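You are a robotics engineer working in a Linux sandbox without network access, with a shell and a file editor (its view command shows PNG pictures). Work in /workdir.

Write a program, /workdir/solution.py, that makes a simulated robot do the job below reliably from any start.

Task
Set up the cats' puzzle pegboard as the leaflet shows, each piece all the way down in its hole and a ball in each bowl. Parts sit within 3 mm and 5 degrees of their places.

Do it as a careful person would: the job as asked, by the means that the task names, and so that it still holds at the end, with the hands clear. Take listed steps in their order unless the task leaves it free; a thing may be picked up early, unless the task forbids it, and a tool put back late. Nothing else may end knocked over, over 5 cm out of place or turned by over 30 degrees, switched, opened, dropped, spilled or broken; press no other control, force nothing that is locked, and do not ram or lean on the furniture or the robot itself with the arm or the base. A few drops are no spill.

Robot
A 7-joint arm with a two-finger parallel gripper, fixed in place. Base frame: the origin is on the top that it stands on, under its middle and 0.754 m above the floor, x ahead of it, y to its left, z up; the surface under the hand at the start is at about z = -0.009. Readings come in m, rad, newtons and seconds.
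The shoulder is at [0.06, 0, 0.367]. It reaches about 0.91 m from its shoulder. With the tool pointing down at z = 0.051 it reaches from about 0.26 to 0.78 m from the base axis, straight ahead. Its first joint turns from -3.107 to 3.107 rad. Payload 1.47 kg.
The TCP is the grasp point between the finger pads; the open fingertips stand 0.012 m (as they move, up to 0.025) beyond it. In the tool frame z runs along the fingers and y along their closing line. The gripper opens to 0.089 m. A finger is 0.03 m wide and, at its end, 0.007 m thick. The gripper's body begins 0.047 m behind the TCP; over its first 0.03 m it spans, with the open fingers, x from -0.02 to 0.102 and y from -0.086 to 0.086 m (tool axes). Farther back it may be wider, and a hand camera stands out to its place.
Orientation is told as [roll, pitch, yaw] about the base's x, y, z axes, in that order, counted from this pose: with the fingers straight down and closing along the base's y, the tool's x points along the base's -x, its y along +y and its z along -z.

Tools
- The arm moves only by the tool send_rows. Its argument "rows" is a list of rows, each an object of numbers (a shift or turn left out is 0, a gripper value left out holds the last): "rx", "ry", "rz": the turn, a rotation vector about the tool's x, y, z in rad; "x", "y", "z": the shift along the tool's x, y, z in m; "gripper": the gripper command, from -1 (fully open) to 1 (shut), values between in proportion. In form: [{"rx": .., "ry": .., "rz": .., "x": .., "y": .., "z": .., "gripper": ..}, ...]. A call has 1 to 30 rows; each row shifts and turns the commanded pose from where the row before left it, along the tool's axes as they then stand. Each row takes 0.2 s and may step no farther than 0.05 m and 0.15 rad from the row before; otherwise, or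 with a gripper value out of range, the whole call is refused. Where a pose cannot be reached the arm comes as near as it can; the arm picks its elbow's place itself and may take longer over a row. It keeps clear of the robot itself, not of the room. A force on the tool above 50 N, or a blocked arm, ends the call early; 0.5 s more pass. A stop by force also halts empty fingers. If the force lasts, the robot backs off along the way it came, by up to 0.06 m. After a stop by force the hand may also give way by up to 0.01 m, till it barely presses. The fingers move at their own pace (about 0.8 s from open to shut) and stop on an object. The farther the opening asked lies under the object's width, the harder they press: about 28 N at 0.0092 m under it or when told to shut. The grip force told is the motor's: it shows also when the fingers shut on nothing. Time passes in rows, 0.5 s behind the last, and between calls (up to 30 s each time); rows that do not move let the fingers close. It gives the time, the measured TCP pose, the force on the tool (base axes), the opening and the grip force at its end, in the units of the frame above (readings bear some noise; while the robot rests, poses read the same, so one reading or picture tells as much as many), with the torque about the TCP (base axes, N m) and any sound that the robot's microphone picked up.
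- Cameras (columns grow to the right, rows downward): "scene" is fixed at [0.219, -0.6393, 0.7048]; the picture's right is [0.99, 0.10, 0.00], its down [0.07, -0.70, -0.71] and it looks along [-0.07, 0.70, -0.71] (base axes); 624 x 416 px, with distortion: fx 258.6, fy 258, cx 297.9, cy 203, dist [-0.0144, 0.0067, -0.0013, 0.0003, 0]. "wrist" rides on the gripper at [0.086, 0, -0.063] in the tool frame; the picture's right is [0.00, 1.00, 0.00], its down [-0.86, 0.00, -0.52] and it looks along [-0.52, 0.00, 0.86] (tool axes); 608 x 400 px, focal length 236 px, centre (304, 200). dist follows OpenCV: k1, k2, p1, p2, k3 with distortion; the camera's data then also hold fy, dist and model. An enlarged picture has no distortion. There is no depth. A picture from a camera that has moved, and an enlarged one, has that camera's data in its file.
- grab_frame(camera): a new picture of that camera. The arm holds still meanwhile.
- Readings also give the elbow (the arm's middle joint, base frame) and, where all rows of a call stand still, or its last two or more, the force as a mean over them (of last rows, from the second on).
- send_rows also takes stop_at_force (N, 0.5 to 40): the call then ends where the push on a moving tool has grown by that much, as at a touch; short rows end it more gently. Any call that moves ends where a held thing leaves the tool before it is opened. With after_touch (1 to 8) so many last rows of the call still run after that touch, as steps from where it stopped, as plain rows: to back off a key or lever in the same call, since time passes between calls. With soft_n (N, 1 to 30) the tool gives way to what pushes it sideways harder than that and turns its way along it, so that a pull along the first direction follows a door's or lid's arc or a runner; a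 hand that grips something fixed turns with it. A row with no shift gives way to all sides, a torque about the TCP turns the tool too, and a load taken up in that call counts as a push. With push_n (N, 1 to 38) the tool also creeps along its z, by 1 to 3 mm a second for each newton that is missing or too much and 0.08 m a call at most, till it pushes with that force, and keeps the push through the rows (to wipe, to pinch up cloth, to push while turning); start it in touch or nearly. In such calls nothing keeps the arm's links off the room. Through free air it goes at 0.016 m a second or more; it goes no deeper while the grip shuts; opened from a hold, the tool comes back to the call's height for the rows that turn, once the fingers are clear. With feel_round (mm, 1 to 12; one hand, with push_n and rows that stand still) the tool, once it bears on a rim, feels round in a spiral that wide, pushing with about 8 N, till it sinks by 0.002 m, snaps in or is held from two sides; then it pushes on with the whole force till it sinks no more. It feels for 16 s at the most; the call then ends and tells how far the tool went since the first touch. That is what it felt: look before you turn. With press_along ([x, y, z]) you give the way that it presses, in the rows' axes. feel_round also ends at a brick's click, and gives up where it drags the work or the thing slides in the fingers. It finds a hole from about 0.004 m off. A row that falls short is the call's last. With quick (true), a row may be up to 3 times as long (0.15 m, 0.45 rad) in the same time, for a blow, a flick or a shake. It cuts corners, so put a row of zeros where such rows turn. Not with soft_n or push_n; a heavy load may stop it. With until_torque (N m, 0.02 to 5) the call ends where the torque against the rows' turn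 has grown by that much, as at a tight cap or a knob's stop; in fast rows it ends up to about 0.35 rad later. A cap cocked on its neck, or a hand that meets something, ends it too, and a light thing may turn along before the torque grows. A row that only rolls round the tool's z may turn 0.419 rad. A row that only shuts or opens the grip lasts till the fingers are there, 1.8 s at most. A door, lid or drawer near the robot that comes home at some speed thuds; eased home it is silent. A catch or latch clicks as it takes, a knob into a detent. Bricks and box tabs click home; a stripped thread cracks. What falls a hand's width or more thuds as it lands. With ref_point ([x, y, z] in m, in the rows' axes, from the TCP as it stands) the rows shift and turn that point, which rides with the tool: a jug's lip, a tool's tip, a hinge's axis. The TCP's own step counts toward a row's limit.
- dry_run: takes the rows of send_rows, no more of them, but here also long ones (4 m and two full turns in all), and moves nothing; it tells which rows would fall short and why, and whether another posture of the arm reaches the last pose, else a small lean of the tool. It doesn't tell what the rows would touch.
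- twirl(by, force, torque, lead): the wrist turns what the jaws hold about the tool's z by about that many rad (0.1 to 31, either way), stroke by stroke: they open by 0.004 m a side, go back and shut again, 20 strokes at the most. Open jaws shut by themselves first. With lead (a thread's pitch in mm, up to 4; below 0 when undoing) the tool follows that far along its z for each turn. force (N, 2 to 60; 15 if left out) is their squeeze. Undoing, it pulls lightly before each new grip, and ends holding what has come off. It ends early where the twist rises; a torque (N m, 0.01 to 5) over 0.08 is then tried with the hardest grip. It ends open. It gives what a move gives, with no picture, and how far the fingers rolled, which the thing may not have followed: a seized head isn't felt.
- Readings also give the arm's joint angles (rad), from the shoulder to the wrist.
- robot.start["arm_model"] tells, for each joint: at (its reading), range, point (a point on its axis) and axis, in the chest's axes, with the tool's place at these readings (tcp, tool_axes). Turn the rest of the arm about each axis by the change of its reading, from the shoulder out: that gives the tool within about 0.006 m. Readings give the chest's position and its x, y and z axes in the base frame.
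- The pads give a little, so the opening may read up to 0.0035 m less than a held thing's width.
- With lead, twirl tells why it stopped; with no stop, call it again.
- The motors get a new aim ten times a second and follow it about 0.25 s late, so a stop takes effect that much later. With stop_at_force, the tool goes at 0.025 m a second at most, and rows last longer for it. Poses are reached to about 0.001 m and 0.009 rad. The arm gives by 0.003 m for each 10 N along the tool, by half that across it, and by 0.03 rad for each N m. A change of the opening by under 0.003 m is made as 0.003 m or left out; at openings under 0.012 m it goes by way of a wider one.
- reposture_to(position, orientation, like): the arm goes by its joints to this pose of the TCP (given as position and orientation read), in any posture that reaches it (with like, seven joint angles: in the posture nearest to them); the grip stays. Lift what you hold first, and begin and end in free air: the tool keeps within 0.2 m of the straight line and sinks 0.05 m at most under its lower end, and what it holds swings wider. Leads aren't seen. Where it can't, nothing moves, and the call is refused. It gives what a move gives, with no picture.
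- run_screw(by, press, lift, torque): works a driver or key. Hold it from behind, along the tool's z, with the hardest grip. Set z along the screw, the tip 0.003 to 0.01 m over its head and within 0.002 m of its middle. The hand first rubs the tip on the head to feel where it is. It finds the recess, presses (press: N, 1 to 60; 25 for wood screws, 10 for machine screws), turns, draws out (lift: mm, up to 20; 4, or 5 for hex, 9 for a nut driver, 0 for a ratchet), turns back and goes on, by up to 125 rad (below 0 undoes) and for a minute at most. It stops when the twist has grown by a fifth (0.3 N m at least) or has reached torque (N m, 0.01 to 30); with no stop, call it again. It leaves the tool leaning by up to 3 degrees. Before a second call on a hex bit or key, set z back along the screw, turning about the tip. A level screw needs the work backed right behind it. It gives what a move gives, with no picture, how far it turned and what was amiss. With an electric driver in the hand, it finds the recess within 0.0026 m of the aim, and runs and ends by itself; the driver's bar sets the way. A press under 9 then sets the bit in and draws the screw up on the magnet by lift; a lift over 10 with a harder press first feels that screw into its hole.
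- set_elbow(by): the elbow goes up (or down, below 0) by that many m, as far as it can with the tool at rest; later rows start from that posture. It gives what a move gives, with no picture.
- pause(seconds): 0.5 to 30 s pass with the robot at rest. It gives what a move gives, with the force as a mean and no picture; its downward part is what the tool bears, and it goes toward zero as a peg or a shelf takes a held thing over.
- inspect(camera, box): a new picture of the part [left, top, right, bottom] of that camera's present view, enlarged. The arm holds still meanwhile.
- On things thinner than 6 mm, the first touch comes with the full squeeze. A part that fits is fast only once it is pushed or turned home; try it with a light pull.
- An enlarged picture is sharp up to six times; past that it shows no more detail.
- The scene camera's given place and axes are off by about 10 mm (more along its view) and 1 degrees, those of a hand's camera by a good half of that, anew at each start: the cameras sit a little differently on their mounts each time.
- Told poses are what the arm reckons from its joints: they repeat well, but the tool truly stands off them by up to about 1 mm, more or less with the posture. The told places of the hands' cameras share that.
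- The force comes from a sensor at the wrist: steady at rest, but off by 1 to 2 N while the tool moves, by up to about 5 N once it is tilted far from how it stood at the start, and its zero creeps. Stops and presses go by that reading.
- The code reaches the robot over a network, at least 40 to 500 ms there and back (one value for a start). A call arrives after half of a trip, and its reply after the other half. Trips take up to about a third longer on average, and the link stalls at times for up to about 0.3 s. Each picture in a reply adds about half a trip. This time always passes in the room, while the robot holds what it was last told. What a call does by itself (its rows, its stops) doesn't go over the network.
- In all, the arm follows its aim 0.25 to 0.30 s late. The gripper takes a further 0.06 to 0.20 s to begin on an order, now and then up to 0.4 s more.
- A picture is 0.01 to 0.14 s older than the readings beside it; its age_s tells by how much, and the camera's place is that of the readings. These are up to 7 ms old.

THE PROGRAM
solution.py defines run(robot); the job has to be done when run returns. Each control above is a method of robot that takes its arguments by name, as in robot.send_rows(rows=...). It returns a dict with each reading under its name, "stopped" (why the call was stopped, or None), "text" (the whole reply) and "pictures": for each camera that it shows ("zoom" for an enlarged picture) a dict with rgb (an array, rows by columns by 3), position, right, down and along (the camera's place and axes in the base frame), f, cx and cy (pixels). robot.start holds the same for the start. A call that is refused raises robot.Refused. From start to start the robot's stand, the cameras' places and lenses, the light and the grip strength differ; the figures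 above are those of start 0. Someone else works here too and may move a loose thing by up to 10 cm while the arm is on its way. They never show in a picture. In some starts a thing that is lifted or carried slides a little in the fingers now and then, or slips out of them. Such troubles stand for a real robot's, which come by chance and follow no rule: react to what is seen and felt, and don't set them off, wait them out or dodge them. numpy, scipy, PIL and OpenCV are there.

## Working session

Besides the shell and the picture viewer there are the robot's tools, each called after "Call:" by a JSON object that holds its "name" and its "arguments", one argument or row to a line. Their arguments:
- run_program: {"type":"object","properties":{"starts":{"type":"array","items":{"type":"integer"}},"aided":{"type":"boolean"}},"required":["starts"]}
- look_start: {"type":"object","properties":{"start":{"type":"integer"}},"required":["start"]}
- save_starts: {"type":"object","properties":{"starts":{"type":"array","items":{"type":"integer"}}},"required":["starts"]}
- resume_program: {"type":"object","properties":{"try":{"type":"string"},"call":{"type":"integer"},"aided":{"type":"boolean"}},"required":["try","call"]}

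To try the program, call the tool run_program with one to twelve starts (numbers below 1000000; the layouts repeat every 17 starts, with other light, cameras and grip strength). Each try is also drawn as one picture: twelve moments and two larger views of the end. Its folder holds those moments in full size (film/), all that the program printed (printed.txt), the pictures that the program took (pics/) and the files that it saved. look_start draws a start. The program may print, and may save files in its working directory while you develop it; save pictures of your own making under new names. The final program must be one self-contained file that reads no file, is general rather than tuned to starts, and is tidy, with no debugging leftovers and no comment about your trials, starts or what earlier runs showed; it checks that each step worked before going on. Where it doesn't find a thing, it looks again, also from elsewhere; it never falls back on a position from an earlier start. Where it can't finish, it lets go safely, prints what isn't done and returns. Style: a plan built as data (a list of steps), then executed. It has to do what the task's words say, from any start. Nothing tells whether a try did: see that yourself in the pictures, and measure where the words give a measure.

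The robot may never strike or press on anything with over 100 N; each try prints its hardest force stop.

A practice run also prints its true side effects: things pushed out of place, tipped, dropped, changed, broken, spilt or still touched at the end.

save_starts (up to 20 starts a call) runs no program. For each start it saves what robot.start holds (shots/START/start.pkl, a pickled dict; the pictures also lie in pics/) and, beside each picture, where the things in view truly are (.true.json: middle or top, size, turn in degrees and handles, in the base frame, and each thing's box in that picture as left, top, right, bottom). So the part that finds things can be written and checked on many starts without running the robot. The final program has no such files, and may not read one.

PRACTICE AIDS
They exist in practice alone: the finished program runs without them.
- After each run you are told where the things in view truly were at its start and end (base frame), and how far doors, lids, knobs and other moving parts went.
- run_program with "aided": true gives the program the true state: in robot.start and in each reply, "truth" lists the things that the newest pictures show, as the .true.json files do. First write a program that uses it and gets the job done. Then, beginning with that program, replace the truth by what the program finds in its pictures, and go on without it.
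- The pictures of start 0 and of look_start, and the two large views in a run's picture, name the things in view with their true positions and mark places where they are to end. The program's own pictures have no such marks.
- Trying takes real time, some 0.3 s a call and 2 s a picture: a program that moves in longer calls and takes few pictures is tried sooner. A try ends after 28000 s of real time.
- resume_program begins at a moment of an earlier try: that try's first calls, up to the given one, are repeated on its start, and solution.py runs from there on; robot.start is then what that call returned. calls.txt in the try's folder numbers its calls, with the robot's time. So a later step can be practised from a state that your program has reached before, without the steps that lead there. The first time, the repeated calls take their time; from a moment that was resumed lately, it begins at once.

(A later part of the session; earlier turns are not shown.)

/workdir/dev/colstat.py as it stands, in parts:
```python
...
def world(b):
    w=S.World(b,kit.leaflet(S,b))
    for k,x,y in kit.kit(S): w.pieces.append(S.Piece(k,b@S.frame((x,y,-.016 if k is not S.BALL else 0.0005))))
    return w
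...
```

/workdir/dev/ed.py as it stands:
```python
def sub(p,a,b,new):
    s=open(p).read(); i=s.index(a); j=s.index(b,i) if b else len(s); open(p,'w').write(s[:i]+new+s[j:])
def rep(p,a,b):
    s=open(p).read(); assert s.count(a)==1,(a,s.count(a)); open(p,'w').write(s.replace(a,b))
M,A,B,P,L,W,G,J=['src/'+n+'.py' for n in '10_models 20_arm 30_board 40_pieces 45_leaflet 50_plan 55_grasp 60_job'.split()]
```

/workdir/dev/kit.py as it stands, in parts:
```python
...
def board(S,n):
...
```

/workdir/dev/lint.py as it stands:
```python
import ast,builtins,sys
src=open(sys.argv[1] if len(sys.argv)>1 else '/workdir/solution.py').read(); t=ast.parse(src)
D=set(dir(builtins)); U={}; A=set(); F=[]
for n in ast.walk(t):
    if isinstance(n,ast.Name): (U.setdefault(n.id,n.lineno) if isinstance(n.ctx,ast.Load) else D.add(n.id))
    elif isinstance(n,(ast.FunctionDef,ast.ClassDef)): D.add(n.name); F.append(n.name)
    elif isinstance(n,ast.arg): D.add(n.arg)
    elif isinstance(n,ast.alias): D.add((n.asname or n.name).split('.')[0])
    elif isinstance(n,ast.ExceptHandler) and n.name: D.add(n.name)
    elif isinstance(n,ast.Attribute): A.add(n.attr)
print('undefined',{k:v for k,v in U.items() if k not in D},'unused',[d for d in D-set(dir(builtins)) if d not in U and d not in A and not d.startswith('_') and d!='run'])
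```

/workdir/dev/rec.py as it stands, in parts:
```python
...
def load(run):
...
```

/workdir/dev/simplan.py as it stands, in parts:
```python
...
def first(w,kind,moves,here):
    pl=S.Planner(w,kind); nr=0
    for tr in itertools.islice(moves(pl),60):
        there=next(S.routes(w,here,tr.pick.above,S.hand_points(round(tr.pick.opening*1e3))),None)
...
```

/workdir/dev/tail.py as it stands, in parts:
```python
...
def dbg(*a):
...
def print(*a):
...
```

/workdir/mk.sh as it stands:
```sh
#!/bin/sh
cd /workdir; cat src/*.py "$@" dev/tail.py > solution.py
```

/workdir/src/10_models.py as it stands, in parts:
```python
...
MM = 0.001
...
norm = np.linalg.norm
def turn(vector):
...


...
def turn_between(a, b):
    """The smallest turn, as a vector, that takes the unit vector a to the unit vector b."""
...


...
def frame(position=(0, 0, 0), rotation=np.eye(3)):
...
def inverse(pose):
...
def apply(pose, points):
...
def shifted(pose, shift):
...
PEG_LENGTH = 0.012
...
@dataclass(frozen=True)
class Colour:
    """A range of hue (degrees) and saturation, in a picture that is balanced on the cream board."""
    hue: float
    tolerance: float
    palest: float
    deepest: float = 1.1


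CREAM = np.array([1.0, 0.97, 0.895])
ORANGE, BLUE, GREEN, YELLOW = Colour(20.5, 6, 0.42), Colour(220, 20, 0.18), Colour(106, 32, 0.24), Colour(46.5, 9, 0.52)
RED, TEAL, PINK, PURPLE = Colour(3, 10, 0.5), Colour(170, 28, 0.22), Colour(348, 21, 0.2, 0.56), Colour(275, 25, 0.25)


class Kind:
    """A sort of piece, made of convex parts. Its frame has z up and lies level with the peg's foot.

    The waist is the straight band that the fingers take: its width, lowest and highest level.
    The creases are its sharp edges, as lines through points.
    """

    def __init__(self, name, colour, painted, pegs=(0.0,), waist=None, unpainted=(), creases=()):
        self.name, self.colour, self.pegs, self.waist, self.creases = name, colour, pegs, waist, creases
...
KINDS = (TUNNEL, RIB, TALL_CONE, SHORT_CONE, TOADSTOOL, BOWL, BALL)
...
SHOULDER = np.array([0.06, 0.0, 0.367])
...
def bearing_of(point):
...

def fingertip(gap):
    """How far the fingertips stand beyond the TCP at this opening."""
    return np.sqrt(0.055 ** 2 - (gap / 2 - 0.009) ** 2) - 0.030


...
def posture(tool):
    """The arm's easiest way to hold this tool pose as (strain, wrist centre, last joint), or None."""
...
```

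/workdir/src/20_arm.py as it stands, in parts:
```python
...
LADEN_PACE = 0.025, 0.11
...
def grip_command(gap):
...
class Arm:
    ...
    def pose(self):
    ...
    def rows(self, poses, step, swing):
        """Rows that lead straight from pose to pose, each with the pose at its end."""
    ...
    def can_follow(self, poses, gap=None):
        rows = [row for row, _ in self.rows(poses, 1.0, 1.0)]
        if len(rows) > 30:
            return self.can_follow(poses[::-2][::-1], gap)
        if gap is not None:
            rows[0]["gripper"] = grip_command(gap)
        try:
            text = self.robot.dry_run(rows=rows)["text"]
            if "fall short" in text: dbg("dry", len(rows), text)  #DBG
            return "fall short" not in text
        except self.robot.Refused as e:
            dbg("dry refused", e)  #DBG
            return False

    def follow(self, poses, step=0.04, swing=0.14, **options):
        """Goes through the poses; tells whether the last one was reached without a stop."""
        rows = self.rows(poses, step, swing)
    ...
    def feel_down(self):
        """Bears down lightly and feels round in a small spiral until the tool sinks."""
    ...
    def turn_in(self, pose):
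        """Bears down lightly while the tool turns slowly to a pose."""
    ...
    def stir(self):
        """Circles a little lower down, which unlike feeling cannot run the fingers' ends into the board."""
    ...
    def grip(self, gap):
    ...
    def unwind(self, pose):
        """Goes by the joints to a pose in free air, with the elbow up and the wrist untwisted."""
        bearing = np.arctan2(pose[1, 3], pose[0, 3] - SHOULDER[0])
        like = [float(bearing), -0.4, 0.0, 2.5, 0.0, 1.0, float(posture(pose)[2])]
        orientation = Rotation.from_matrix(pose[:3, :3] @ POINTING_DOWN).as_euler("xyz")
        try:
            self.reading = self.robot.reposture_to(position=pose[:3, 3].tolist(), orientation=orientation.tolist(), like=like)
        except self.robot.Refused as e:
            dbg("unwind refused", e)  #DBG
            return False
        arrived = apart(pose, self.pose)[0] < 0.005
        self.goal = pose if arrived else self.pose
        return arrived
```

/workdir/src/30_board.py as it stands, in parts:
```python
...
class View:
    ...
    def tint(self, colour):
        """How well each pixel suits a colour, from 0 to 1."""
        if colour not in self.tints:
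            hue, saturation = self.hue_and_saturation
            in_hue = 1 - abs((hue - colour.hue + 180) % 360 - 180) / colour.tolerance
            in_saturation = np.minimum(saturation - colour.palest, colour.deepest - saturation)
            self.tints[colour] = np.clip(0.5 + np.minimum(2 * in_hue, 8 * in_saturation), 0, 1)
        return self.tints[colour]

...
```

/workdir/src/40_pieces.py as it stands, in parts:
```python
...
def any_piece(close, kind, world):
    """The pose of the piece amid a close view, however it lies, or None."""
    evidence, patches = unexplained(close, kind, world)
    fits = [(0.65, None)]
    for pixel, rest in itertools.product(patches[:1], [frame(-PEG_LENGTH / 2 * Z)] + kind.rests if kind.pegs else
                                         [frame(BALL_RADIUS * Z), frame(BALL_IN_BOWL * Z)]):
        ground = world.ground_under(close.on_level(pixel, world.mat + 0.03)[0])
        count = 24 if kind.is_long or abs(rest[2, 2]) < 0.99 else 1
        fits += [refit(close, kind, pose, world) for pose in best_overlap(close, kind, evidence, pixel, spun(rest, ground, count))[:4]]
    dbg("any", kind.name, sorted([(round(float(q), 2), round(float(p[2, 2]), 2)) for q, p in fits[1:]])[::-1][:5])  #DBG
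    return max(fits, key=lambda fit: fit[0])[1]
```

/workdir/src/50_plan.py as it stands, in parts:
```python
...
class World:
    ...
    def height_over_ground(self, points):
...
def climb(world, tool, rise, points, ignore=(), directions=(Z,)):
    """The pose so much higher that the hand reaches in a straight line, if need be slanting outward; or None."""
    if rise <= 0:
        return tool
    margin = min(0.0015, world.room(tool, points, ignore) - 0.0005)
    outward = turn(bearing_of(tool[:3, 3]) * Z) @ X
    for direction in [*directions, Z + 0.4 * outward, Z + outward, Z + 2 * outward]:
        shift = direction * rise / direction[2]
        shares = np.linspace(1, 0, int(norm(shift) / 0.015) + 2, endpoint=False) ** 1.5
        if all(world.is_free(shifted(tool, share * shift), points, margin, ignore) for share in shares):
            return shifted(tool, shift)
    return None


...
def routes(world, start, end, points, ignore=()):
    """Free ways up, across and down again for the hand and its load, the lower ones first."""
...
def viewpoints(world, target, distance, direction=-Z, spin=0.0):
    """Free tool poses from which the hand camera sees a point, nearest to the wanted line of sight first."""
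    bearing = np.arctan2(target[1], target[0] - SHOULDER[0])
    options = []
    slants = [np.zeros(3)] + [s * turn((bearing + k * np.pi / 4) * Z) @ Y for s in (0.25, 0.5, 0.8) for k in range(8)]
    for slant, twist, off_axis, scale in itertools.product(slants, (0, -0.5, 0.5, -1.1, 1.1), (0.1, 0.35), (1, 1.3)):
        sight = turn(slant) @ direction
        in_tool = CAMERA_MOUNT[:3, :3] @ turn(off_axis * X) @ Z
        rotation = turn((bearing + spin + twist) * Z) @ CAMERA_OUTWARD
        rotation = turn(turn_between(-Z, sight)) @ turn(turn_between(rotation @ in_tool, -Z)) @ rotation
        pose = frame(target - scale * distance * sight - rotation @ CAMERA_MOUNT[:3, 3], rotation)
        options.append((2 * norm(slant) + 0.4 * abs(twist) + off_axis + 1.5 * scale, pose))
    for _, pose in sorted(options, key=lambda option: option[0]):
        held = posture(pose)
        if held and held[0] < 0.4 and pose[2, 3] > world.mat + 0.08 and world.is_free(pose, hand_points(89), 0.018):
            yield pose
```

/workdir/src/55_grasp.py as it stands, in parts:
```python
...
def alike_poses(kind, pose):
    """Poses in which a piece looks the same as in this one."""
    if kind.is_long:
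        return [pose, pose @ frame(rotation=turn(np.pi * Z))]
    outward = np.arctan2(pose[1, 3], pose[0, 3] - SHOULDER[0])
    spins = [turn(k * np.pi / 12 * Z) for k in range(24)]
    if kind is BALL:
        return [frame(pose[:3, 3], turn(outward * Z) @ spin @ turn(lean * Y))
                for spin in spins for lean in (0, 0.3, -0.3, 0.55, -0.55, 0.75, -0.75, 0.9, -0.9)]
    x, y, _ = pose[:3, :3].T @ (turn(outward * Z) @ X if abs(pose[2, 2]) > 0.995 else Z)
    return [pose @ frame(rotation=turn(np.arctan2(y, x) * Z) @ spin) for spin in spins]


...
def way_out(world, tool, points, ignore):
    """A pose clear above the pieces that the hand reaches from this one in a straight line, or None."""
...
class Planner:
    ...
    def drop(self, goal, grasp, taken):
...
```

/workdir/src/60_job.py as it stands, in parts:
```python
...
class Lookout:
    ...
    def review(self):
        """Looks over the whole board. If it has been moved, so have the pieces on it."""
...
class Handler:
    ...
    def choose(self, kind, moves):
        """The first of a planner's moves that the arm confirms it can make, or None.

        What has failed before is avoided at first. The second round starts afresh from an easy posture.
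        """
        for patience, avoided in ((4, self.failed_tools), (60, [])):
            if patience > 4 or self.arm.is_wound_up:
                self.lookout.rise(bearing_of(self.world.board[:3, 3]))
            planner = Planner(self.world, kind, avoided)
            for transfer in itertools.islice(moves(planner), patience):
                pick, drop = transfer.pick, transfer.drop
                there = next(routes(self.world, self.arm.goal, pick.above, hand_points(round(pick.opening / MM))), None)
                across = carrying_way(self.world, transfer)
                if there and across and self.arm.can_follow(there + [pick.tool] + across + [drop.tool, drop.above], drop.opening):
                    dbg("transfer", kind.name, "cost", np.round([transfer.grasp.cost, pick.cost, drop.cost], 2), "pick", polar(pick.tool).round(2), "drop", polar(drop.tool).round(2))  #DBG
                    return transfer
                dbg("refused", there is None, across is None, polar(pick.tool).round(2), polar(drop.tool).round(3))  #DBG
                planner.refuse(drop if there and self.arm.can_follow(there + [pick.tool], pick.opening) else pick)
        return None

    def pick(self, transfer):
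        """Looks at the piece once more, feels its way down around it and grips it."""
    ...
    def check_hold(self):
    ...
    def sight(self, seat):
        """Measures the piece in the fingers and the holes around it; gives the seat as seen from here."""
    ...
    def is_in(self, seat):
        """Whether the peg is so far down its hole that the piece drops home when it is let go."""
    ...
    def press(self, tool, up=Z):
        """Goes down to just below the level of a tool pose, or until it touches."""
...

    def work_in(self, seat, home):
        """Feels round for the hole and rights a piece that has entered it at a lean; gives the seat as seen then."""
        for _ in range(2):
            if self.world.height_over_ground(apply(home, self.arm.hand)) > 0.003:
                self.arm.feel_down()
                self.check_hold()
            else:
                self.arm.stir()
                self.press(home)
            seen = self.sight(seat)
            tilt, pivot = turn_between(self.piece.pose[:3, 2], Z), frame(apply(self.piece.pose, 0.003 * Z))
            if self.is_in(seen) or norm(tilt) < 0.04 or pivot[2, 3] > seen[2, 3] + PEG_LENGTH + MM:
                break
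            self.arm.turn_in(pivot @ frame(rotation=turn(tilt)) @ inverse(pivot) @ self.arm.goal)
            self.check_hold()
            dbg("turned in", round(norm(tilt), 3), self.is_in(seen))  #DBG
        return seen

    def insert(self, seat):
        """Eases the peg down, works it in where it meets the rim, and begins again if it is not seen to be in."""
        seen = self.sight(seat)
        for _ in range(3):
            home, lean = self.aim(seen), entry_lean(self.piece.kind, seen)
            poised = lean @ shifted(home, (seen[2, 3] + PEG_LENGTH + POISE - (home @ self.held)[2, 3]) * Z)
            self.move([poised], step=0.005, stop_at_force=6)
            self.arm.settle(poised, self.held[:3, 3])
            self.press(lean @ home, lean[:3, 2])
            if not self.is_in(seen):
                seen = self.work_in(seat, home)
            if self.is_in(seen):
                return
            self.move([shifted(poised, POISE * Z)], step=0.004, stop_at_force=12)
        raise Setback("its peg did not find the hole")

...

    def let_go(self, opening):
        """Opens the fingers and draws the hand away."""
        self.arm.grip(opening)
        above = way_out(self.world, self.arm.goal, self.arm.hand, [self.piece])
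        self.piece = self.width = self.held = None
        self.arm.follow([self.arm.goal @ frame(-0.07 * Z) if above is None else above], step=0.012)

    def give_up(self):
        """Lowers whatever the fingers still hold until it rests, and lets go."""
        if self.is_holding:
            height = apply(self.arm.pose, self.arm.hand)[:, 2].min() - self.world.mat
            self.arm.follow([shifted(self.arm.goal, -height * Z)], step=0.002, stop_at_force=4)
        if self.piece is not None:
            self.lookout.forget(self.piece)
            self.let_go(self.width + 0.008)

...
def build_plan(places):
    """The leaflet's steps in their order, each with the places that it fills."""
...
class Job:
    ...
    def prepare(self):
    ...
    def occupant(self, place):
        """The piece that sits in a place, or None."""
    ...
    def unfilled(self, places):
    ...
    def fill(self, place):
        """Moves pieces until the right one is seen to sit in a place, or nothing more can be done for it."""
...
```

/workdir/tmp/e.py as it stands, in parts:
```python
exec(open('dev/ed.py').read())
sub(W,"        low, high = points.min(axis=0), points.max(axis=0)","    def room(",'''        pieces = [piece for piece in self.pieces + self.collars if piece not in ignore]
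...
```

```bash
cd /workdir && export OMP_NUM_THREADS=1 OPENBLAS_NUM_THREADS=1 && python - <<'E'
exec(open('dev/ed.py').read())
sub(M,'class Colour:','class Kind:','''class Colour:
    """A range of hue (degrees) and saturation, in a picture that is balanced on the cream board.

    Where the colour is deeper than wood, its range of hue lies higher by the drift.
    """
    hue: float
    tolerance: float
    palest: float
    deepest: float = 1.1
    drift: float = 0.0


CREAM = np.array([1.0, 0.97, 0.895])
ORANGE, YELLOW, RED = Colour(20, 6.5, 0.42, drift=5.5), Colour(49, 11.5, 0.52), Colour(3, 10, 0.5)
GREEN, TEAL, BLUE = Colour(106, 32, 0.24), Colour(170, 28, 0.22), Colour(220, 20, 0.18)
PURPLE, PINK = Colour(275, 25, 0.25), Colour(348, 21, 0.15, 0.56)


''')
rep(B,'''            in_hue = 1 - abs((hue - colour.hue + 180) % 360 - 180) / colour.tolerance
''','''            expected = colour.hue + colour.drift * np.clip((saturation - 0.55) / 0.1, 0, 1)
            in_hue = 1 - abs((hue - expected + 180) % 360 - 180) / colour.tolerance
''')
rep(P,'fits = [(0.65, None)]','fits = [(0.72, None)]')
rep(A,'''                return False
        return True

    def settle''','''                if "robot's body" in self.reading["text"]:
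                    self.edge_out()
                return False
        return True

    def edge_out(self):
        """Moves a little away from the robot's body, close to which the arm will go no other way."""
        outward = shifted(self.goal, 0.004 * turn(bearing_of(self.goal[:3, 3]) * Z) @ X)
        self.reading = self.robot.send_rows(rows=[row for row, _ in self.rows([outward], 0.002, 0.1)], stop_at_force=8)
        self.goal = self.pose

    def settle''')
rep(A,'bearing = np.arctan2(pose[1, 3], pose[0, 3] - SHOULDER[0])\n        like = [float(bearing),','like = [float(bearing_of(pose[:3, 3])),')
sub(J,'    def work_in(self','    def insert(self','''    def feel(self, home):
        if self.world.height_over_ground(apply(home, self.arm.hand)) > 0.003:
            self.arm.feel_down()
            self.check_hold()
        else:
            self.arm.stir()
            self.press(home)

    def work_in(self, seat, seen, home):
        """Feels round for the hole and rights a piece that has entered it at a lean; gives the seat as seen last."""
        for _ in range(2):
            if not self.is_in(seen):
                self.feel(home)
                seen = self.sight(seat)
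            tilt, pivot = turn_between(self.piece.pose[:3, 2], Z), frame(apply(self.piece.pose, 0.003 * Z))
            if norm(tilt) < 0.06 or pivot[2, 3] > seen[2, 3] + PEG_LENGTH + MM:
                break
            self.arm.turn_in(pivot @ frame(rotation=turn(tilt)) @ inverse(pivot) @ self.arm.goal)
            self.check_hold()
            dbg("turned in", round(norm(tilt), 3))  #DBG
        return seen

''')
rep(J,'''            if not self.is_in(seen):
                seen = self.work_in(seat, home)
''','''            seen = self.work_in(seat, seen, home)
''')
sub(J,'    def let_go(self','    def give_up','''    def let_go(self, opening):
        """Opens the fingers and draws the hand away."""
        piece, self.piece = self.piece, None
        self.arm.grip(opening)
        for _ in range(4):
            above = way_out(self.world, self.arm.goal, self.arm.hand, [piece])
            if self.arm.follow([self.arm.goal @ frame(-0.07 * Z) if above is None else above], step=0.012):
                return

''')
rep(J,'''        What has failed before is avoided at first. The second round starts afresh from an easy posture.
        """
        for patience, avoided in ((4, self.failed_tools), (60, [])):''','''        At first it avoids what has failed before, and wants room to spare towards the robot's body.
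        The second round starts afresh from an easy posture.
        """
        for patience, avoided, spare in ((4, self.failed_tools, 0.005), (60, [], 0)):''')
rep(J,'''                if there and across and self.arm.can_follow(there + [pick.tool] + across + [drop.tool, drop.above], drop.opening):''',
'''                ending = [shifted(drop.tool, -spare * outward_of(drop.tool)), drop.above]
                if there and across and self.arm.can_follow(there + [pick.tool] + across + ending, drop.opening):''')
rep(M,'''def fingertip(gap):''','''def outward_of(pose):
    return turn(bearing_of(pose[:3, 3]) * Z) @ X


def fingertip(gap):''')
rep(A,'0.004 * turn(bearing_of(self.goal[:3, 3]) * Z) @ X','0.004 * outward_of(self.goal)')
rep(W,'outward = turn(bearing_of(tool[:3, 3]) * Z) @ X','outward = outward_of(tool)')
rep(W,'bearing = np.arctan2(target[1], target[0] - SHOULDER[0])','bearing = bearing_of(target)')
rep(G,'outward = np.arctan2(pose[1, 3], pose[0, 3] - SHOULDER[0])','outward = bearing_of(pose[:3, 3])')
E
./mk.sh && python dev/lint.py && python dev/colstat.py | tail -4; cat src/45_leaflet.py
python - <<'E'
import pickle,glob,numpy as np,cv2
R=[]
for f in glob.glob('shots/*/start.pkl'):
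    n=int(f.split('/')[1]); s=pickle.load(open(f,'rb')); a=s['pictures']['wrist']['rgb'].astype(np.float32); g=a.mean(2)
    noise=np.median(abs(g-cv2.GaussianBlur(g,(0,0),1.5))); lap=np.percentile(abs(cv2.Laplacian(g,-1)),99.7)/np.percentile(abs(cv2.Laplacian(cv2.GaussianBlur(g,(0,0),2),-1)),99.7)
    R.append((round(float(((a/255)**2.2).mean()**(1/2.2)*255)),n,round(float(noise),2),round(float(lap),1),round(s['pictures']['wrist']['f'])))
print(sorted(R))
E
```

```text
undefined {} unused []
  51 board [228 217 184] mat/board [1.   1.05] | 1.00 c0.0 | 0.96 c0.0 | 1.00 c0.0 | 1.00 c0.0 | 1.00 c0.0 | 1.00 c0.0 | 1.00 c0.0
  68 board [222 212 185] mat/board [0.99 1.09] | 1.00 c0.0 | 0.96 c0.0 | 1.00 c0.0 | 1.00 c0.0 | 1.00 c0.0 | 1.00 c0.0 | 1.00 c0.0
  85 board [255 250 220] mat/board [1.   1.03] | 1.00 c0.1 | 0.95 c0.0 | 1.00 c0.0 | 1.00 c0.2 | 1.00 c0.4 | 1.00 c0.0 | 1.00 c0.8
 100 board [234 227 200] mat/board [0.99 1.03] | 1.00 c0.0 | 0.96 c0.0 | 1.00 c0.0 | 1.00 c0.1 | 1.00 c0.0 | 1.00 c0.0 | 1.00 c0.4
# ---------------------------------------------------------------- the leaflet

BOARD_CORNERS = box(*zip(BOARD_LOW[:2], BOARD_HIGH[:2]), [0])[[0, 2, 3, 1]]


def drawn_at(corners, points):
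    """Where points of the board lie in a drawing of it that has these corners."""
    mapping = cv2.getPerspectiveTransform(np.float32(BOARD_CORNERS[:, :2]), np.float32(corners))
    flat = cv2.perspectiveTransform(np.reshape(points[..., :2], (1, -1, 2)), mapping)
    return flat.reshape(points.shape[:-1] + (2,))


def four_corners(contour):
    """The corners of a four-sided contour, from straight lines along its sides; None for other shapes."""
    hull = cv2.convexHull(contour, clockwise=True)
    rough = cv2.approxPolyDP(hull, 0.04 * cv2.arcLength(hull, True), True)[:, 0].astype(float)
    if len(rough) != 4 or cv2.contourArea(contour) < 0.85 * cv2.contourArea(hull):
        return None
    points, lines = contour[:, 0].astype(np.float32), []
    for a, b in zip(rough, np.roll(rough, -1, axis=0)):
        place = ((points - a) @ (1, 1j)) / ((b - a) @ (1, 1j))
        side = points[(abs(place.imag) < 0.07) & (abs(place.real - 0.5) < 0.42)]
        if len(side) < 5:
            return None
        dx, dy, x, y = cv2.fitLine(side, cv2.DIST_L1, 0, 0.01, 0.01).ravel()
        lines.append((dy, -dx, dx * y - dy * x))
    corners = np.cross(np.roll(lines, 1, axis=0), lines)
    return corners[:, :2] / corners[:, 2:] if abs(corners[:, 2]).min() > 0.2 else None


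def board_drawings(view):
    """Corners of the tinted four-sided drawings that have a paw stripe, starting at the stripe's left end."""
    stripe = box(np.linspace(-0.16, 0.16, 60), STRIPE_Y + np.array([-0.005, 0, 0.005]), [0])
    for palest in (0.18, 0.15, 0.21, 0.12, 0.24, 0.09, 0.27, 0.31):
        tinted = cv2.morphologyEx(np.uint8(view.hue_and_saturation[1] > palest), cv2.MORPH_OPEN, disc(1))
        for contour in cv2.findContours(tinted, cv2.RETR_LIST, cv2.CHAIN_APPROX_NONE)[0]:
            corners = four_corners(contour) if cv2.contourArea(contour) > 400 else None
            for k in range(0 if corners is None else 4):
                if sample(view.tint(PURPLE), drawn_at(np.roll(corners, k, axis=0), stripe)).mean() > 0.3:
                    yield np.roll(corners, k, axis=0)


def largest_drawings(view):
    """The corners of the different drawings of the board in a picture, the largest first."""
    different = []
    for corners in sorted(board_drawings(view), key=lambda corners: -cv2.contourArea(np.float32(corners))):
        if all(abs(corners - other).mean() > 10 for other in different):
            different.append(corners)
    return different


def printed_spots(view, board):
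    """Pixels around which there is much colour with bright paper on all sides."""
    saturation, light = view.hue_and_saturation[1], np.minimum(view.rgb[..., 1] / view.white[1], 0.8)
    paper = np.float32(light * (saturation < 0.2) * ~view.mask(BOARD.parts, board, grow=12))
    paper = cv2.morphologyEx(np.pad(paper, 30), cv2.MORPH_CLOSE, disc(28))[30:-30, 30:-30]
    ink = cv2.GaussianBlur(paper ** 3 * (saturation > 0.2) * (light > 0.15), (0, 0), 14)
    for _ in range(3):
        _, most, _, pixel = cv2.minMaxLoc(ink)
        if most > 0.02:
            yield np.array(pixel, float)
        cv2.circle(ink, pixel, 50, 0, -1)


@dataclass(eq=False)
class Place:
    """Where a piece belongs, in the board's frame."""
    kind: Kind
    pose: np.ndarray

    def __str__(self):
        column, row = divmod(np.argmin(norm(HOLES - self.pose[:3, 3], axis=1)), ROWS)
        return f"{self.kind.name} at column {column + 1}, row {row + 1}"


def seats(kind):
    """All places that the board has for a kind of piece."""
    level = BALL_IN_BOWL - PEG_LENGTH if kind is BALL else -PEG_LENGTH
    poses = [frame(hole + level * Z, turn(yaw * Z)) for hole in HOLES for yaw in (0, np.pi / 2)[:1 + kind.is_long]]
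    return [Place(kind, pose) for pose in poses
            if all(np.all(abs(apply(pose, x * X)[:2]) < HOLES[-1, :2] + MM) for x in kind.pegs)]


def read_drawing(view, corners):
    """The places that a plan view shows; None unless it has every kind, and each hole taken or plainly empty."""
    def ring(radius):
        return lathe([(radius / MM, 0)], sides=24)

    places = []
    for kind in KINDS:
        marks = np.vstack([ring(share * kind.high[0]) for share in ((0.7, 0.8) if kind is BOWL else (0.2, 0.5, 0.8))])
        if kind.is_long:
            marks = np.array([(x, rib_wave(x), 0) for x in np.linspace(-0.042, 0.042, 29)])
        shares = [(sample(view.tint(kind.colour), drawn_at(corners, apply(place.pose, marks))).mean(), place)
                  for place in seats(kind)]
        least = max(0.25, 0.8 * max(share for share, _ in shares)) if kind.is_long else 0.4
        places += [place for share, place in shares if share > least]
    for hole in HOLES:
        middle, around = (np.median(sample(view.rgb, drawn_at(corners, hole + ring(r)))) for r in (0.002, 0.009))
        covers = [place for place in places if place.kind is not BALL
                  and np.all(abs(apply(inverse(place.pose), hole)[:2]) < place.kind.high[:2])]
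        if len(covers) > 1 or not covers and middle > 0.7 * around:
            return None
    return places if {place.kind for place in places} == set(KINDS) else None


def drawing_pose(view, corners, correction):
    """Where the leaflet's plan view is, from its printed size."""
    _, rotation, position = cv2.solvePnP(PRINT_SCALE * BOARD_CORNERS, np.array(corners, float), view.matrix, None,
                                         flags=cv2.SOLVEPNP_IPPE)
    return nudged(view.told, correction) @ frame(position.ravel(), turn(rotation.ravel()))


[(103, 3, 1.49, 6.9, 236), (111, 9, 1.23, 22.5, 236), (113, 1, 1.33, 10.3, 236), (114, 217, 0.99, 8.1, 236), (116, 201, 1.52, 10.3, 236), (116, 213, 1.26, 20.3, 236), (117, 216, 1.8, 19.8, 236), (119, 134, 1.41, 19.4, 236), (120, 16, 1.76, 6.1, 236), (120, 209, 1.49, 15.4, 236), (120, 218, 1.41, 13.8, 236), (122, 7, 2.34, 10.6, 236), (123, 102, 1.3, 7.5, 236), (124, 210, 1.2, 9.1, 236), (125, 4, 0.96, 4.9, 236), (126, 207, 1.15, 14.4, 236), (127, 66, 1.25, 18.0, 236), (128, 13, 1.78, 4.2, 236), (128, 200, 1.83, 14.6, 236), (128, 202, 1.91, 8.8, 236), (129, 14, 2.05, 7.9, 236), (129, 15, 1.07, 5.4, 236), (129, 214, 1.01, 5.8, 236), (129, 500004, 1.16, 5.5, 236), (131, 0, 2.36, 19.0, 236), (132, 117, 1.19, 5.6, 236), (132, 206, 1.78, 13.9, 236), (132, 215, 1.9, 15.8, 236), (133, 8, 2.08, 5.2, 236), (133, 11, 1.91, 5.7, 236), (134, 2, 1.81, 21.9, 236), (135, 6, 1.88, 14.8, 236), (135, 205, 2.15, 7.7, 236), (136, 5, 1.59, 12.9, 236), (136, 211, 1.53, 7.4, 236), (137, 68, 1.87, 20.3, 236), (138, 500019, 1.93, 7.7, 236), (139, 204, 1.45, 9.0, 236), (141, 12, 2.18, 6.2, 236), (141, 203, 1.29, 7.9, 236), (142, 1003, 2.24, 27.7, 236), (143, 83, 1.41, 12.9, 236), (144, 208, 2.26, 21.4, 236), (145, 51, 2.08, 10.9, 236), (147, 212, 1.13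, 17.1, 236), (152, 219, 1.78, 20.9, 236), (154, 1018, 2.02, 8.0, 236), (156, 10, 1.3, 11.0, 236), (165, 100, 1.19, 8.3, 236), (168, 34, 1.51, 19.2, 236), (168, 85, 1.29, 15.4, 236)]
```

```bash
cd /workdir && cat > dev/e11.py <<'E'


def run(robot):
    job = Job(robot)
    job.prepare()
    rng = np.random.default_rng(int(robot.start["pictures"]["wrist"]["rgb"].sum()) + SEED)
    doomed = {kind: int(rng.integers(job.lookout.stock[kind])) for kind, p in zip(KINDS, ODDS) if rng.random() < p}
    count, travel, arm = Counter(), job.lookout.travel, job.lookout.arm

    def clumsy(pose, load=()):
        if load:
            kind = load[0].kind
            count[kind] += 1
            if doomed.get(kind) == count[kind] - 1:
                points = np.vstack([arm.hand, apply(inverse(arm.pose) @ load[0].pose, kind.points)])
                rows = [row for row, _ in arm.rows(next(routes(job.world, arm.goal, pose, points, load)), *LADEN_PACE)]
                k = min(int(rng.integers(len(rows))), 26)
                rows[k]["gripper"] = grip_command(arm.gap + 0.012)
                gap = arm.gap
                robot.send_rows(rows=rows[:k + 3])
                arm.reading = robot.send_rows(rows=[{"x": 0.0}] * 4)
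                arm.goal = arm.pose
                arm.grip(gap - 0.012)
                dbg("DROPPED", kind.name, k, len(rows))
                return False
        return travel(pose, load)

    job.lookout.travel = clumsy
    for step in build_plan(job.places):
        job.due += step.places
        for place in step.places:
            job.fill(place)
            if not job.occupant(place):
                print("FAILED", place)
        job.lookout.review()
    print("unfilled", list(map(str, job.unfilled(job.places))))


SEED, ODDS = 1, (0.5, 0.6, 0.6, 0.6, 0.6, 0.6, 0.6)
E
./mk.sh dev/e11.py && python dev/lint.py
```

```text
undefined {} unused []
```

Call:
{"name": "run_program", "arguments": {
  "starts": [2,3,5,6,9,11,16,85],
  "aided": true
}}

```text
start 2: the program ran to its end; ended at 756 s after 547 calls; force stops 0; side effects: none; picture: runs/021_start2/film.png
truly, at the start (base frame, m): wavy rib middle [0.407, 0.359, 0.025], turned -94.0 degrees; wavy rib middle [0.368, -0.199, 0.025], turned -94.0 degrees; short cone middle [0.172, -0.126, 0.027], turned -94.0 degrees; short cone middle [0.168, -0.186, 0.027], turned -94.0 degrees; short cone middle [0.164, -0.245, 0.027], turned -94.0 degrees; paw bowl middle [0.333, 0.312, 0.028], turned -94.0 degrees; paw bowl middle [0.293, 0.391, 0.028], turned -94.0 degrees; paw bowl middle [0.344, 0.464, 0.028], turned -94.0 degrees; arched tunnel middle [0.303, -0.195, 0.035], turned -94.0 degrees; tall cone middle [0.235, -0.13, 0.039], turned -94.0 degrees; tall cone middle [0.231, -0.19, 0.039], turned -94.0 degrees; tall cone middle [0.227, -0.25, 0.039], turned -94.0 degrees; toadstool peg middle [0.258, 0.314, 0.035], turned -94.0 degrees; rattle ball middle [0.2, 0.348, 0.021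], turned -94.0 degrees; rattle ball middle [0.205, 0.41, 0.021], turned -94.0 degrees; rattle ball middle [0.209, 0.472, 0.021], turned -94.0 degrees
truly, at the end (base frame, m): wavy rib middle [0.191, 0.195, 0.031], turned -94.0 degrees; wavy rib middle [0.286, 0.108, 0.029], turned -4.0 degrees; short cone middle [0.276, -0.052, 0.031], turned -44.0 degrees; short cone middle [0.281, 0.028, 0.031], turned -57.0 degrees; short cone middle [0.323, 0.065, 0.031], turned 61.0 degrees; paw bowl middle [0.295, 0.227, 0.032], turned -100.0 degrees; paw bowl middle [0.374, 0.222, 0.032], turned -117.0 degrees; paw bowl middle [0.369, 0.143, 0.032], turned -128.0 degrees; arched tunnel middle [0.198, -0.007, 0.039], turned 86.0 degrees; tall cone middle [0.356, -0.057, 0.043], turned -39.0 degrees; tall cone middle [0.318, -0.015, 0.043], turned -19.0 degrees; tall cone middle [0.361, 0.022, 0.043], turned -33.0 degrees; toadstool peg middle [0.289, 0.148, 0.039], turned -74.0 degrees; rattle ball middle [0.369, 0.143, 0.04], turned -167.0 degrees; rattle ball middle [0.295, 0.227, 0.04], turned 1.0 degrees; rattle ball middle [0.374, 0.222, 0.04], turned -109.0 degrees
[73] PRINT The wavy rib: it is not in the fingers.
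[189] PRINT FAILED wavy rib at column 2, row 1
[547] PRINT unfilled ['wavy rib at column 2, row 1']

start 3: the program ran to its end; ended at 1577 s after 907 calls; force stops 0; side effects: none; picture: runs/021_start3/film.png
truly, at the start (base frame, m): wavy rib middle [0.383, 0.281, 0.021], turned -91.0 degrees; wavy rib middle [0.376, -0.279, 0.021], turned -91.0 degrees; short cone middle [0.177, -0.216, 0.023], turned -91.0 degrees; short cone middle [0.176, -0.276, 0.023], turned -91.0 degrees; short cone middle [0.175, -0.336, 0.023], turned -91.0 degrees; paw bowl middle [0.312, 0.23, 0.024], turned -91.0 degrees; paw bowl middle [0.268, 0.307, 0.024], turned -91.0 degrees; paw bowl middle [0.314, 0.382, 0.024], turned -91.0 degrees; arched tunnel middle [0.311, -0.278, 0.031], turned -91.0 degrees; tall cone middle [0.24, -0.217, 0.035], turned -91.0 degrees; tall cone middle [0.239, -0.277, 0.035], turned -91.0 degrees; tall cone middle [0.238, -0.337, 0.035], turned -91.0 degrees; toadstool peg middle [0.237, 0.228, 0.031], turned -91.0 degrees; rattle ball middle [0.178, 0.259, 0.017], turned -91.0 degrees; rattle ball middle [0.179, 0.321, 0.017], turned -91.0 degrees; rattle ball middle [0.179, 0.383, 0.017], turned -91.0 degrees
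truly, at the end (base frame, m): wavy rib middle [0.202, 0.104, 0.025], turned -91.0 degrees; wavy rib middle [0.28, 0.023, 0.025], turned -1.0 degrees; short cone middle [0.278, -0.137, 0.027], turned -1.0 degrees; short cone middle [0.279, -0.057, 0.027], turned -55.0 degrees; short cone middle [0.32, -0.018, 0.027], turned -83.0 degrees; paw bowl middle [0.282, 0.143, 0.028], turned 51.0 degrees; paw bowl middle [0.362, 0.142, 0.028], turned -121.0 degrees; paw bowl middle [0.361, 0.061, 0.028], turned -120.0 degrees; arched tunnel middle [0.199, -0.097, 0.035], turned -91.0 degrees; tall cone middle [0.318, -0.098, 0.039], turned -61.0 degrees; tall cone middle [0.359, -0.058, 0.039], turned 129.0 degrees; tall cone middle [0.358, -0.139, 0.039], turned -38.0 degrees; toadstool peg middle [0.281, 0.063, 0.035], turned 92.0 degrees; rattle ball middle [0.282, 0.143, 0.036], turned -125.0 degrees; rattle ball middle [0.362, 0.142, 0.036], turned -151.0 degrees; rattle ball middle [0.361, 0.061, 0.036], turned -33.0 degrees
[714] PRINT The paw bowl: it is not in the fingers.
[745] PRINT The paw bowl: the fingers met something on their way to it.
[854] PRINT The rattle ball: it is not in the fingers.
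[907] PRINT unfilled []

start 5: the program ran to its end; ended at 1837 s after 1169 calls; force stops 0; side effects: none; picture: runs/021_start5/film.png
truly, at the start (base frame, m): wavy rib middle [0.669, -0.428, 0.025], turned 176.0 degrees; wavy rib middle [0.111, -0.388, 0.025], turned 176.0 degrees; short cone middle [0.184, -0.193, 0.027], turned 176.0 degrees; short cone middle [0.125, -0.189, 0.027], turned 176.0 degrees; short cone middle [0.065, -0.184, 0.027], turned 176.0 degrees; paw bowl middle [0.622, -0.354, 0.028], turned 176.0 degrees; paw bowl middle [0.701, -0.315, 0.028], turned 176.0 degrees; paw bowl middle [0.774, -0.365, 0.028], turned 176.0 degrees; arched tunnel middle [0.115, -0.323, 0.035], turned 176.0 degrees; tall cone middle [0.18, -0.256, 0.039], turned 176.0 degrees; tall cone middle [0.12, -0.252, 0.039], turned 176.0 degrees; tall cone middle [0.06, -0.247, 0.039], turned 176.0 degrees; toadstool peg middle [0.624, -0.279, 0.035], turned 176.0 degrees; rattle ball middle [0.659, -0.221, 0.021], turned 176.0 degrees; rattle ball middle [0.72, -0.226, 0.021], turned 176.0 degrees; rattle ball middle [0.782, -0.23, 0.021], turned 176.0 degrees
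truly, at the end (base frame, m): wavy rib middle [0.42, -0.311, 0.029], turned 86.0 degrees; wavy rib middle [0.116, -0.324, 0.025], turned -4.0 degrees; short cone middle [0.377, -0.348, 0.031], turned -129.0 degrees; short cone middle [0.34, -0.305, 0.031], turned -86.0 degrees; short cone middle [0.26, -0.3, 0.031], turned 53.0 degrees; paw bowl middle [0.539, -0.319, 0.032], turned -74.0 degrees; paw bowl middle [0.534, -0.399, 0.032], turned 162.0 degrees; paw bowl middle [0.454, -0.393, 0.032], turned 158.0 degrees; arched tunnel middle [0.306, -0.223, 0.039], turned 176.0 degrees; tall cone middle [0.334, -0.385, 0.043], turned 157.0 degrees; tall cone middle [0.297, -0.342, 0.043], turned -163.0 degrees; tall cone middle [0.255, -0.38, 0.043], turned -59.0 degrees; toadstool peg middle [0.584, -0.289, 0.029], turned 174.0 degrees; rattle ball middle [0.539, -0.319, 0.04], turned -152.0 degrees; rattle ball middle [0.534, -0.399, 0.04], turned 155.0 degrees; rattle ball middle [0.454, -0.393, 0.04], turned 128.0 degrees
[1001] PRINT FAILED toadstool peg at column 3, row 3
[1014] PRINT The paw bowl: it is not in the fingers.
[1032] PRINT The paw bowl: it is not in the fingers.
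[1169] PRINT unfilled ['wavy rib at column 2, row 1', 'toadstool peg at column 3, row 3']

start 6: the program ran to its end; ended at 803 s after 579 calls; force stops 0; side effects: kit puzzle tunnel is still touched; picture: runs/021_start6/film.png
truly, at the start (base frame, m): wavy rib middle [0.477, 0.042, 0.02], turned -123.0 degrees; wavy rib middle [0.169, -0.425, 0.02], turned -123.0 degrees; short cone middle [0.035, -0.265, 0.022], turned -123.0 degrees; short cone middle [0.002, -0.315, 0.022], turned -123.0 degrees; short cone middle [-0.031, -0.365, 0.022], turned -123.0 degrees; paw bowl middle [0.39, 0.037, 0.023], turned -123.0 degrees; paw bowl middle [0.395, 0.126, 0.023], turned -123.0 degrees; paw bowl middle [0.474, 0.164, 0.023], turned -123.0 degrees; arched tunnel middle [0.115, -0.389, 0.03], turned -123.0 degrees; tall cone middle [0.088, -0.3, 0.034], turned -123.0 degrees; tall cone middle [0.055, -0.35, 0.034], turned -123.0 degrees; tall cone middle [0.022, -0.4, 0.034], turned -123.0 degrees; toadstool peg middle [0.326, 0.076, 0.03], turned -123.0 degrees; rattle ball middle [0.292, 0.134, 0.016], turned -123.0 degrees; rattle ball middle [0.327, 0.186, 0.016], turned -123.0 degrees; rattle ball middle [0.361, 0.238, 0.016], turned -123.0 degrees
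truly, at the end (base frame, m): wavy rib middle [0.251, -0.119, 0.024], turned 147.0 degrees; wavy rib middle [0.228, -0.009, 0.024], turned 57.0 degrees; short cone middle [0.207, -0.186, 0.026], turned -99.0 degrees; short cone middle [0.262, -0.175, 0.026], turned -109.0 degrees; short cone middle [0.163, -0.253, 0.026], turned -72.0 degrees; paw bowl middle [0.317, -0.02, 0.027], turned -134.0 degrees; paw bowl middle [0.383, -0.063, 0.027], turned -155.0 degrees; paw bowl middle [0.34, -0.13, 0.027], turned -155.0 degrees; arched tunnel middle [0.028, -0.134, 0.021], turned 168.0 degrees; tall cone middle [0.378, -0.318, 0.007], turned 83.0 degrees; tall cone middle [0.274, -0.23, 0.038], turned -80.0 degrees; tall cone middle [0.218, -0.242, 0.038], turned -85.0 degrees; toadstool peg middle [0.273, -0.086, 0.034], turned 51.0 degrees; rattle ball middle [0.317, -0.02, 0.035], turned -168.0 degrees; rattle ball middle [0.383, -0.063, 0.035], turned -89.0 degrees; rattle ball middle [0.34, -0.13, 0.035], turned -150.0 degrees
[252] PRINT FAILED tall cone at column 8, row 5
[285] PRINT The short cone: it is not in the fingers.
[351] PRINT The toadstool peg: it is not in the fingers.
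[579] PRINT unfilled ['arched tunnel at column 7, row 1', 'tall cone at column 8, row 5']

start 9: the program ran to its end; ended at 1239 s after 629 calls; force stops 0; side effects: none; picture: runs/021_start9/film.png
truly, at the start (base frame, m): wavy rib middle [0.476, 0.029, 0.028], turned -124.0 degrees; wavy rib middle [0.164, -0.436, 0.028], turned -124.0 degrees; short cone middle [0.031, -0.274, 0.03], turned -124.0 degrees; short cone middle [-0.002, -0.324, 0.03], turned -124.0 degrees; short cone middle [-0.035, -0.374, 0.03], turned -124.0 degrees; paw bowl middle [0.389, 0.025, 0.031], turned -124.0 degrees; paw bowl middle [0.394, 0.113, 0.031], turned -124.0 degrees; paw bowl middle [0.474, 0.151, 0.031], turned -124.0 degrees; arched tunnel middle [0.11, -0.399, 0.038], turned -124.0 degrees; tall cone middle [0.084, -0.309, 0.042], turned -124.0 degrees; tall cone middle [0.05, -0.359, 0.042], turned -124.0 degrees; tall cone middle [0.017, -0.409, 0.042], turned -124.0 degrees; toadstool peg middle [0.325, 0.065, 0.038], turned -124.0 degrees; rattle ball middle [0.292, 0.123, 0.024], turned -124.0 degrees; rattle ball middle [0.327, 0.174, 0.024], turned -124.0 degrees; rattle ball middle [0.361, 0.226, 0.024], turned -124.0 degrees
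truly, at the end (base frame, m): wavy rib middle [0.248, -0.133, 0.032], turned -34.0 degrees; wavy rib middle [0.226, -0.021, 0.032], turned 56.0 degrees; short cone middle [0.16, -0.265, 0.034], turned -82.0 degrees; short cone middle [0.259, -0.188, 0.034], turned -111.0 degrees; short cone middle [0.203, -0.199, 0.034], turned -87.0 degrees; paw bowl middle [0.381, -0.077, 0.035], turned -142.0 degrees; paw bowl middle [0.315, -0.032, 0.035], turned -150.0 degrees; paw bowl middle [0.336, -0.144, 0.035], turned -157.0 degrees; arched tunnel middle [0.116, -0.343, 0.034], turned -146.0 degrees; tall cone middle [0.084, -0.309, 0.042], turned -130.0 degrees; tall cone middle [0.27, -0.243, 0.046], turned 173.0 degrees; tall cone middle [0.214, -0.255, 0.046], turned -87.0 degrees; toadstool peg middle [0.27, -0.099, 0.042], turned -102.0 degrees; rattle ball middle [0.315, -0.032, 0.043], turned -159.0 degrees; rattle ball middle [0.336, -0.144, 0.043], turned 176.0 degrees; rattle ball middle [0.381, -0.077, 0.043], turned 162.0 degrees
[345] PRINT FAILED tall cone at column 8, row 5
[433] PRINT The toadstool peg: it is not in the fingers.
[447] PRINT The toadstool peg: it is not where it was seen.
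[629] PRINT unfilled ['arched tunnel at column 7, row 1', 'tall cone at column 8, row 5']

start 11: the program ran to its end; ended at 1353 s after 827 calls; force stops 0; side effects: kit puzzle ball on the floor; picture: runs/021_start11/film.png
truly, at the start (base frame, m): wavy rib middle [0.689, -0.46, 0.024], turned 169.0 degrees; wavy rib middle [0.139, -0.356, 0.024], turned 169.0 degrees; short cone middle [0.235, -0.17, 0.026], turned 169.0 degrees; short cone middle [0.176, -0.159, 0.026], turned 169.0 degrees; short cone middle [0.117, -0.148, 0.026], turned 169.0 degrees; paw bowl middle [0.651, -0.381, 0.027], turned 169.0 degrees; paw bowl middle [0.734, -0.351, 0.027], turned 169.0 degrees; paw bowl middle [0.8, -0.41, 0.027], turned 169.0 degrees; arched tunnel middle [0.151, -0.292, 0.034], turned 169.0 degrees; tall cone middle [0.223, -0.232, 0.038], turned 169.0 degrees; tall cone middle [0.164, -0.221, 0.038], turned 169.0 degrees; tall cone middle [0.105, -0.21, 0.038], turned 169.0 degrees; toadstool peg middle [0.662, -0.307, 0.034], turned 169.0 degrees; rattle ball middle [0.702, -0.254, 0.02], turned 169.0 degrees; rattle ball middle [0.763, -0.265, 0.02], turned 169.0 degrees; rattle ball middle [0.824, -0.277, 0.02], turned 169.0 degrees
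truly, at the end (base frame, m): wavy rib middle [0.453, -0.314, 0.029], turned 79.0 degrees; wavy rib middle [0.547, -0.25, 0.029], turned 169.0 degrees; short cone middle [0.406, -0.346, 0.031], turned -161.0 degrees; short cone middle [0.374, -0.299, 0.031], turned 153.0 degrees; short cone middle [0.295, -0.285, 0.031], turned -142.0 degrees; paw bowl middle [0.571, -0.337, 0.032], turned 169.0 degrees; paw bowl middle [0.556, -0.415, 0.032], turned 157.0 degrees; paw bowl middle [0.478, -0.4, 0.032], turned 169.0 degrees; arched tunnel middle [0.349, -0.213, 0.039], turned 169.0 degrees; tall cone middle [0.36, -0.378, 0.043], turned 172.0 degrees; tall cone middle [0.328, -0.332, 0.043], turned 154.0 degrees; tall cone middle [0.281, -0.364, 0.043], turned 115.0 degrees; toadstool peg middle [0.492, -0.322, 0.039], turned -170.0 degrees; rattle ball middle [0.571, -0.337, 0.04], turned 164.0 degrees; rattle ball middle [0.556, -0.415, 0.04], turned -87.0 degrees; puzzle pegboard middle [0.434, -0.304, 0.012], turned 169.0 degrees
[83] PRINT The wavy rib: it is not in the fingers.
[486] PRINT The rattle ball: it is not in the fingers.
[824] PRINT FAILED rattle ball at column 3, row 5
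[827] PRINT unfilled ['rattle ball at column 3, row 5']

start 16: the program ran to its end; ended at 934 s after 552 calls; force stops 0; side effects: none; picture: runs/021_start16/film.png
truly, at the start (base frame, m): wavy rib middle [0.427, -0.687, 0.025], turned 149.0 degrees; wavy rib middle [-0.054, -0.4, 0.025], turned 149.0 degrees; short cone middle [0.099, -0.259, 0.027], turned 149.0 degrees; short cone middle [0.048, -0.228, 0.027], turned 149.0 degrees; short cone middle [-0.004, -0.197, 0.027], turned 149.0 degrees; paw bowl middle [0.418, -0.6, 0.028], turned 149.0 degrees; paw bowl middle [0.506, -0.6, 0.028], turned 149.0 degrees; paw bowl middle [0.548, -0.678, 0.028], turned 149.0 degrees; arched tunnel middle [-0.021, -0.344, 0.035], turned 149.0 degrees; tall cone middle [0.067, -0.313, 0.039], turned 149.0 degrees; tall cone middle [0.016, -0.282, 0.039], turned 149.0 degrees; tall cone middle [-0.036, -0.252, 0.039], turned 149.0 degrees; toadstool peg middle [0.454, -0.534, 0.035], turned 149.0 degrees; rattle ball middle [0.51, -0.498, 0.021], turned 149.0 degrees; rattle ball middle [0.563, -0.529, 0.021], turned 149.0 degrees; rattle ball middle [0.617, -0.561, 0.021], turned 149.0 degrees
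truly, at the end (base frame, m): wavy rib middle [0.255, -0.467, 0.029], turned 59.0 degrees; wavy rib middle [-0.054, -0.4, 0.025], turned 149.0 degrees; short cone middle [0.186, -0.426, 0.031], turned -75.0 degrees; short cone middle [0.2, -0.482, 0.031], turned 154.0 degrees; short cone middle [0.117, -0.386, 0.031], turned 147.0 degrees; paw bowl middle [0.358, -0.529, 0.032], turned -152.0 degrees; paw bowl middle [0.317, -0.598, 0.032], turned 101.0 degrees; paw bowl middle [0.248, -0.556, 0.032], turned 133.0 degrees; arched tunnel middle [0.192, -0.338, 0.039], turned 149.0 degrees; tall cone middle [0.131, -0.44, 0.043], turned 157.0 degrees; tall cone middle [0.076, -0.455, 0.043], turned 145.0 degrees; tall cone middle [0.145, -0.496, 0.043], turned 150.0 degrees; toadstool peg middle [0.409, -0.52, 0.029], turned -174.0 degrees; rattle ball middle [0.358, -0.529, 0.04], turned 120.0 degrees; rattle ball middle [0.317, -0.598, 0.04], turned -152.0 degrees; rattle ball middle [0.248, -0.556, 0.04], turned 124.0 degrees
[394] PRINT FAILED toadstool peg at column 3, row 3
[430] PRINT The paw bowl: it is not in the fingers.
[499] PRINT The rattle ball: it is not in the fingers.
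[552] PRINT unfilled ['wavy rib at column 2, row 1', 'toadstool peg at column 3, row 3']

start 85: the program ran to its end; ended at 800 s after 548 calls; force stops 0; side effects: none; picture: runs/021_start85/film.png
truly, at the start (base frame, m): wavy rib middle [0.549, 0.051, 0.023], turned -132.0 degrees; wavy rib middle [0.176, -0.367, 0.023], turned -132.0 degrees; short cone middle [0.067, -0.189, 0.025], turned -132.0 degrees; short cone middle [0.027, -0.234, 0.025], turned -132.0 degrees; short cone middle [-0.013, -0.278, 0.025], turned -132.0 degrees; paw bowl middle [0.462, 0.059, 0.026], turned -132.0 degrees; paw bowl middle [0.479, 0.146, 0.026], turned -132.0 degrees; paw bowl middle [0.563, 0.173, 0.026], turned -132.0 degrees; arched tunnel middle [0.127, -0.323, 0.033], turned -132.0 degrees; tall cone middle [0.114, -0.231, 0.037], turned -132.0 degrees; tall cone middle [0.074, -0.275, 0.037], turned -132.0 degrees; tall cone middle [0.034, -0.32, 0.037], turned -132.0 degrees; toadstool peg middle [0.404, 0.107, 0.033], turned -132.0 degrees; rattle ball middle [0.379, 0.169, 0.019], turned -132.0 degrees; rattle ball middle [0.42, 0.215, 0.019], turned -132.0 degrees; rattle ball middle [0.461, 0.262, 0.019], turned -132.0 degrees
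truly, at the end (base frame, m): wavy rib middle [0.293, 0.034, 0.027], turned -131.0 degrees; wavy rib middle [0.301, -0.078, 0.027], turned -41.0 degrees; short cone middle [0.196, -0.199, 0.029], turned -84.0 degrees; short cone middle [0.305, -0.135, 0.029], turned -62.0 degrees; short cone middle [0.249, -0.139, 0.029], turned -78.0 degrees; paw bowl middle [0.38, 0.012, 0.03], turned -139.0 degrees; paw bowl middle [0.44, -0.041, 0.03], turned -156.0 degrees; paw bowl middle [0.387, -0.101, 0.03], turned -161.0 degrees; arched tunnel middle [0.162, -0.116, 0.037], turned 49.0 degrees; tall cone middle [0.256, -0.252, 0.041], turned -107.0 degrees; tall cone middle [0.308, -0.191, 0.041], turned -70.0 degrees; tall cone middle [0.252, -0.195, 0.041], turned -98.0 degrees; toadstool peg middle [0.327, -0.048, 0.037], turned -115.0 degrees; rattle ball middle [0.38, 0.012, 0.038], turned -161.0 degrees; rattle ball middle [0.44, -0.041, 0.038], turned -116.0 degrees; rattle ball middle [0.387, -0.101, 0.038], turned 144.0 degrees
[116] PRINT The arched tunnel: it is not in the fingers.
[452] PRINT The paw bowl: it is not in the fingers.
[548] PRINT unfilled []
```

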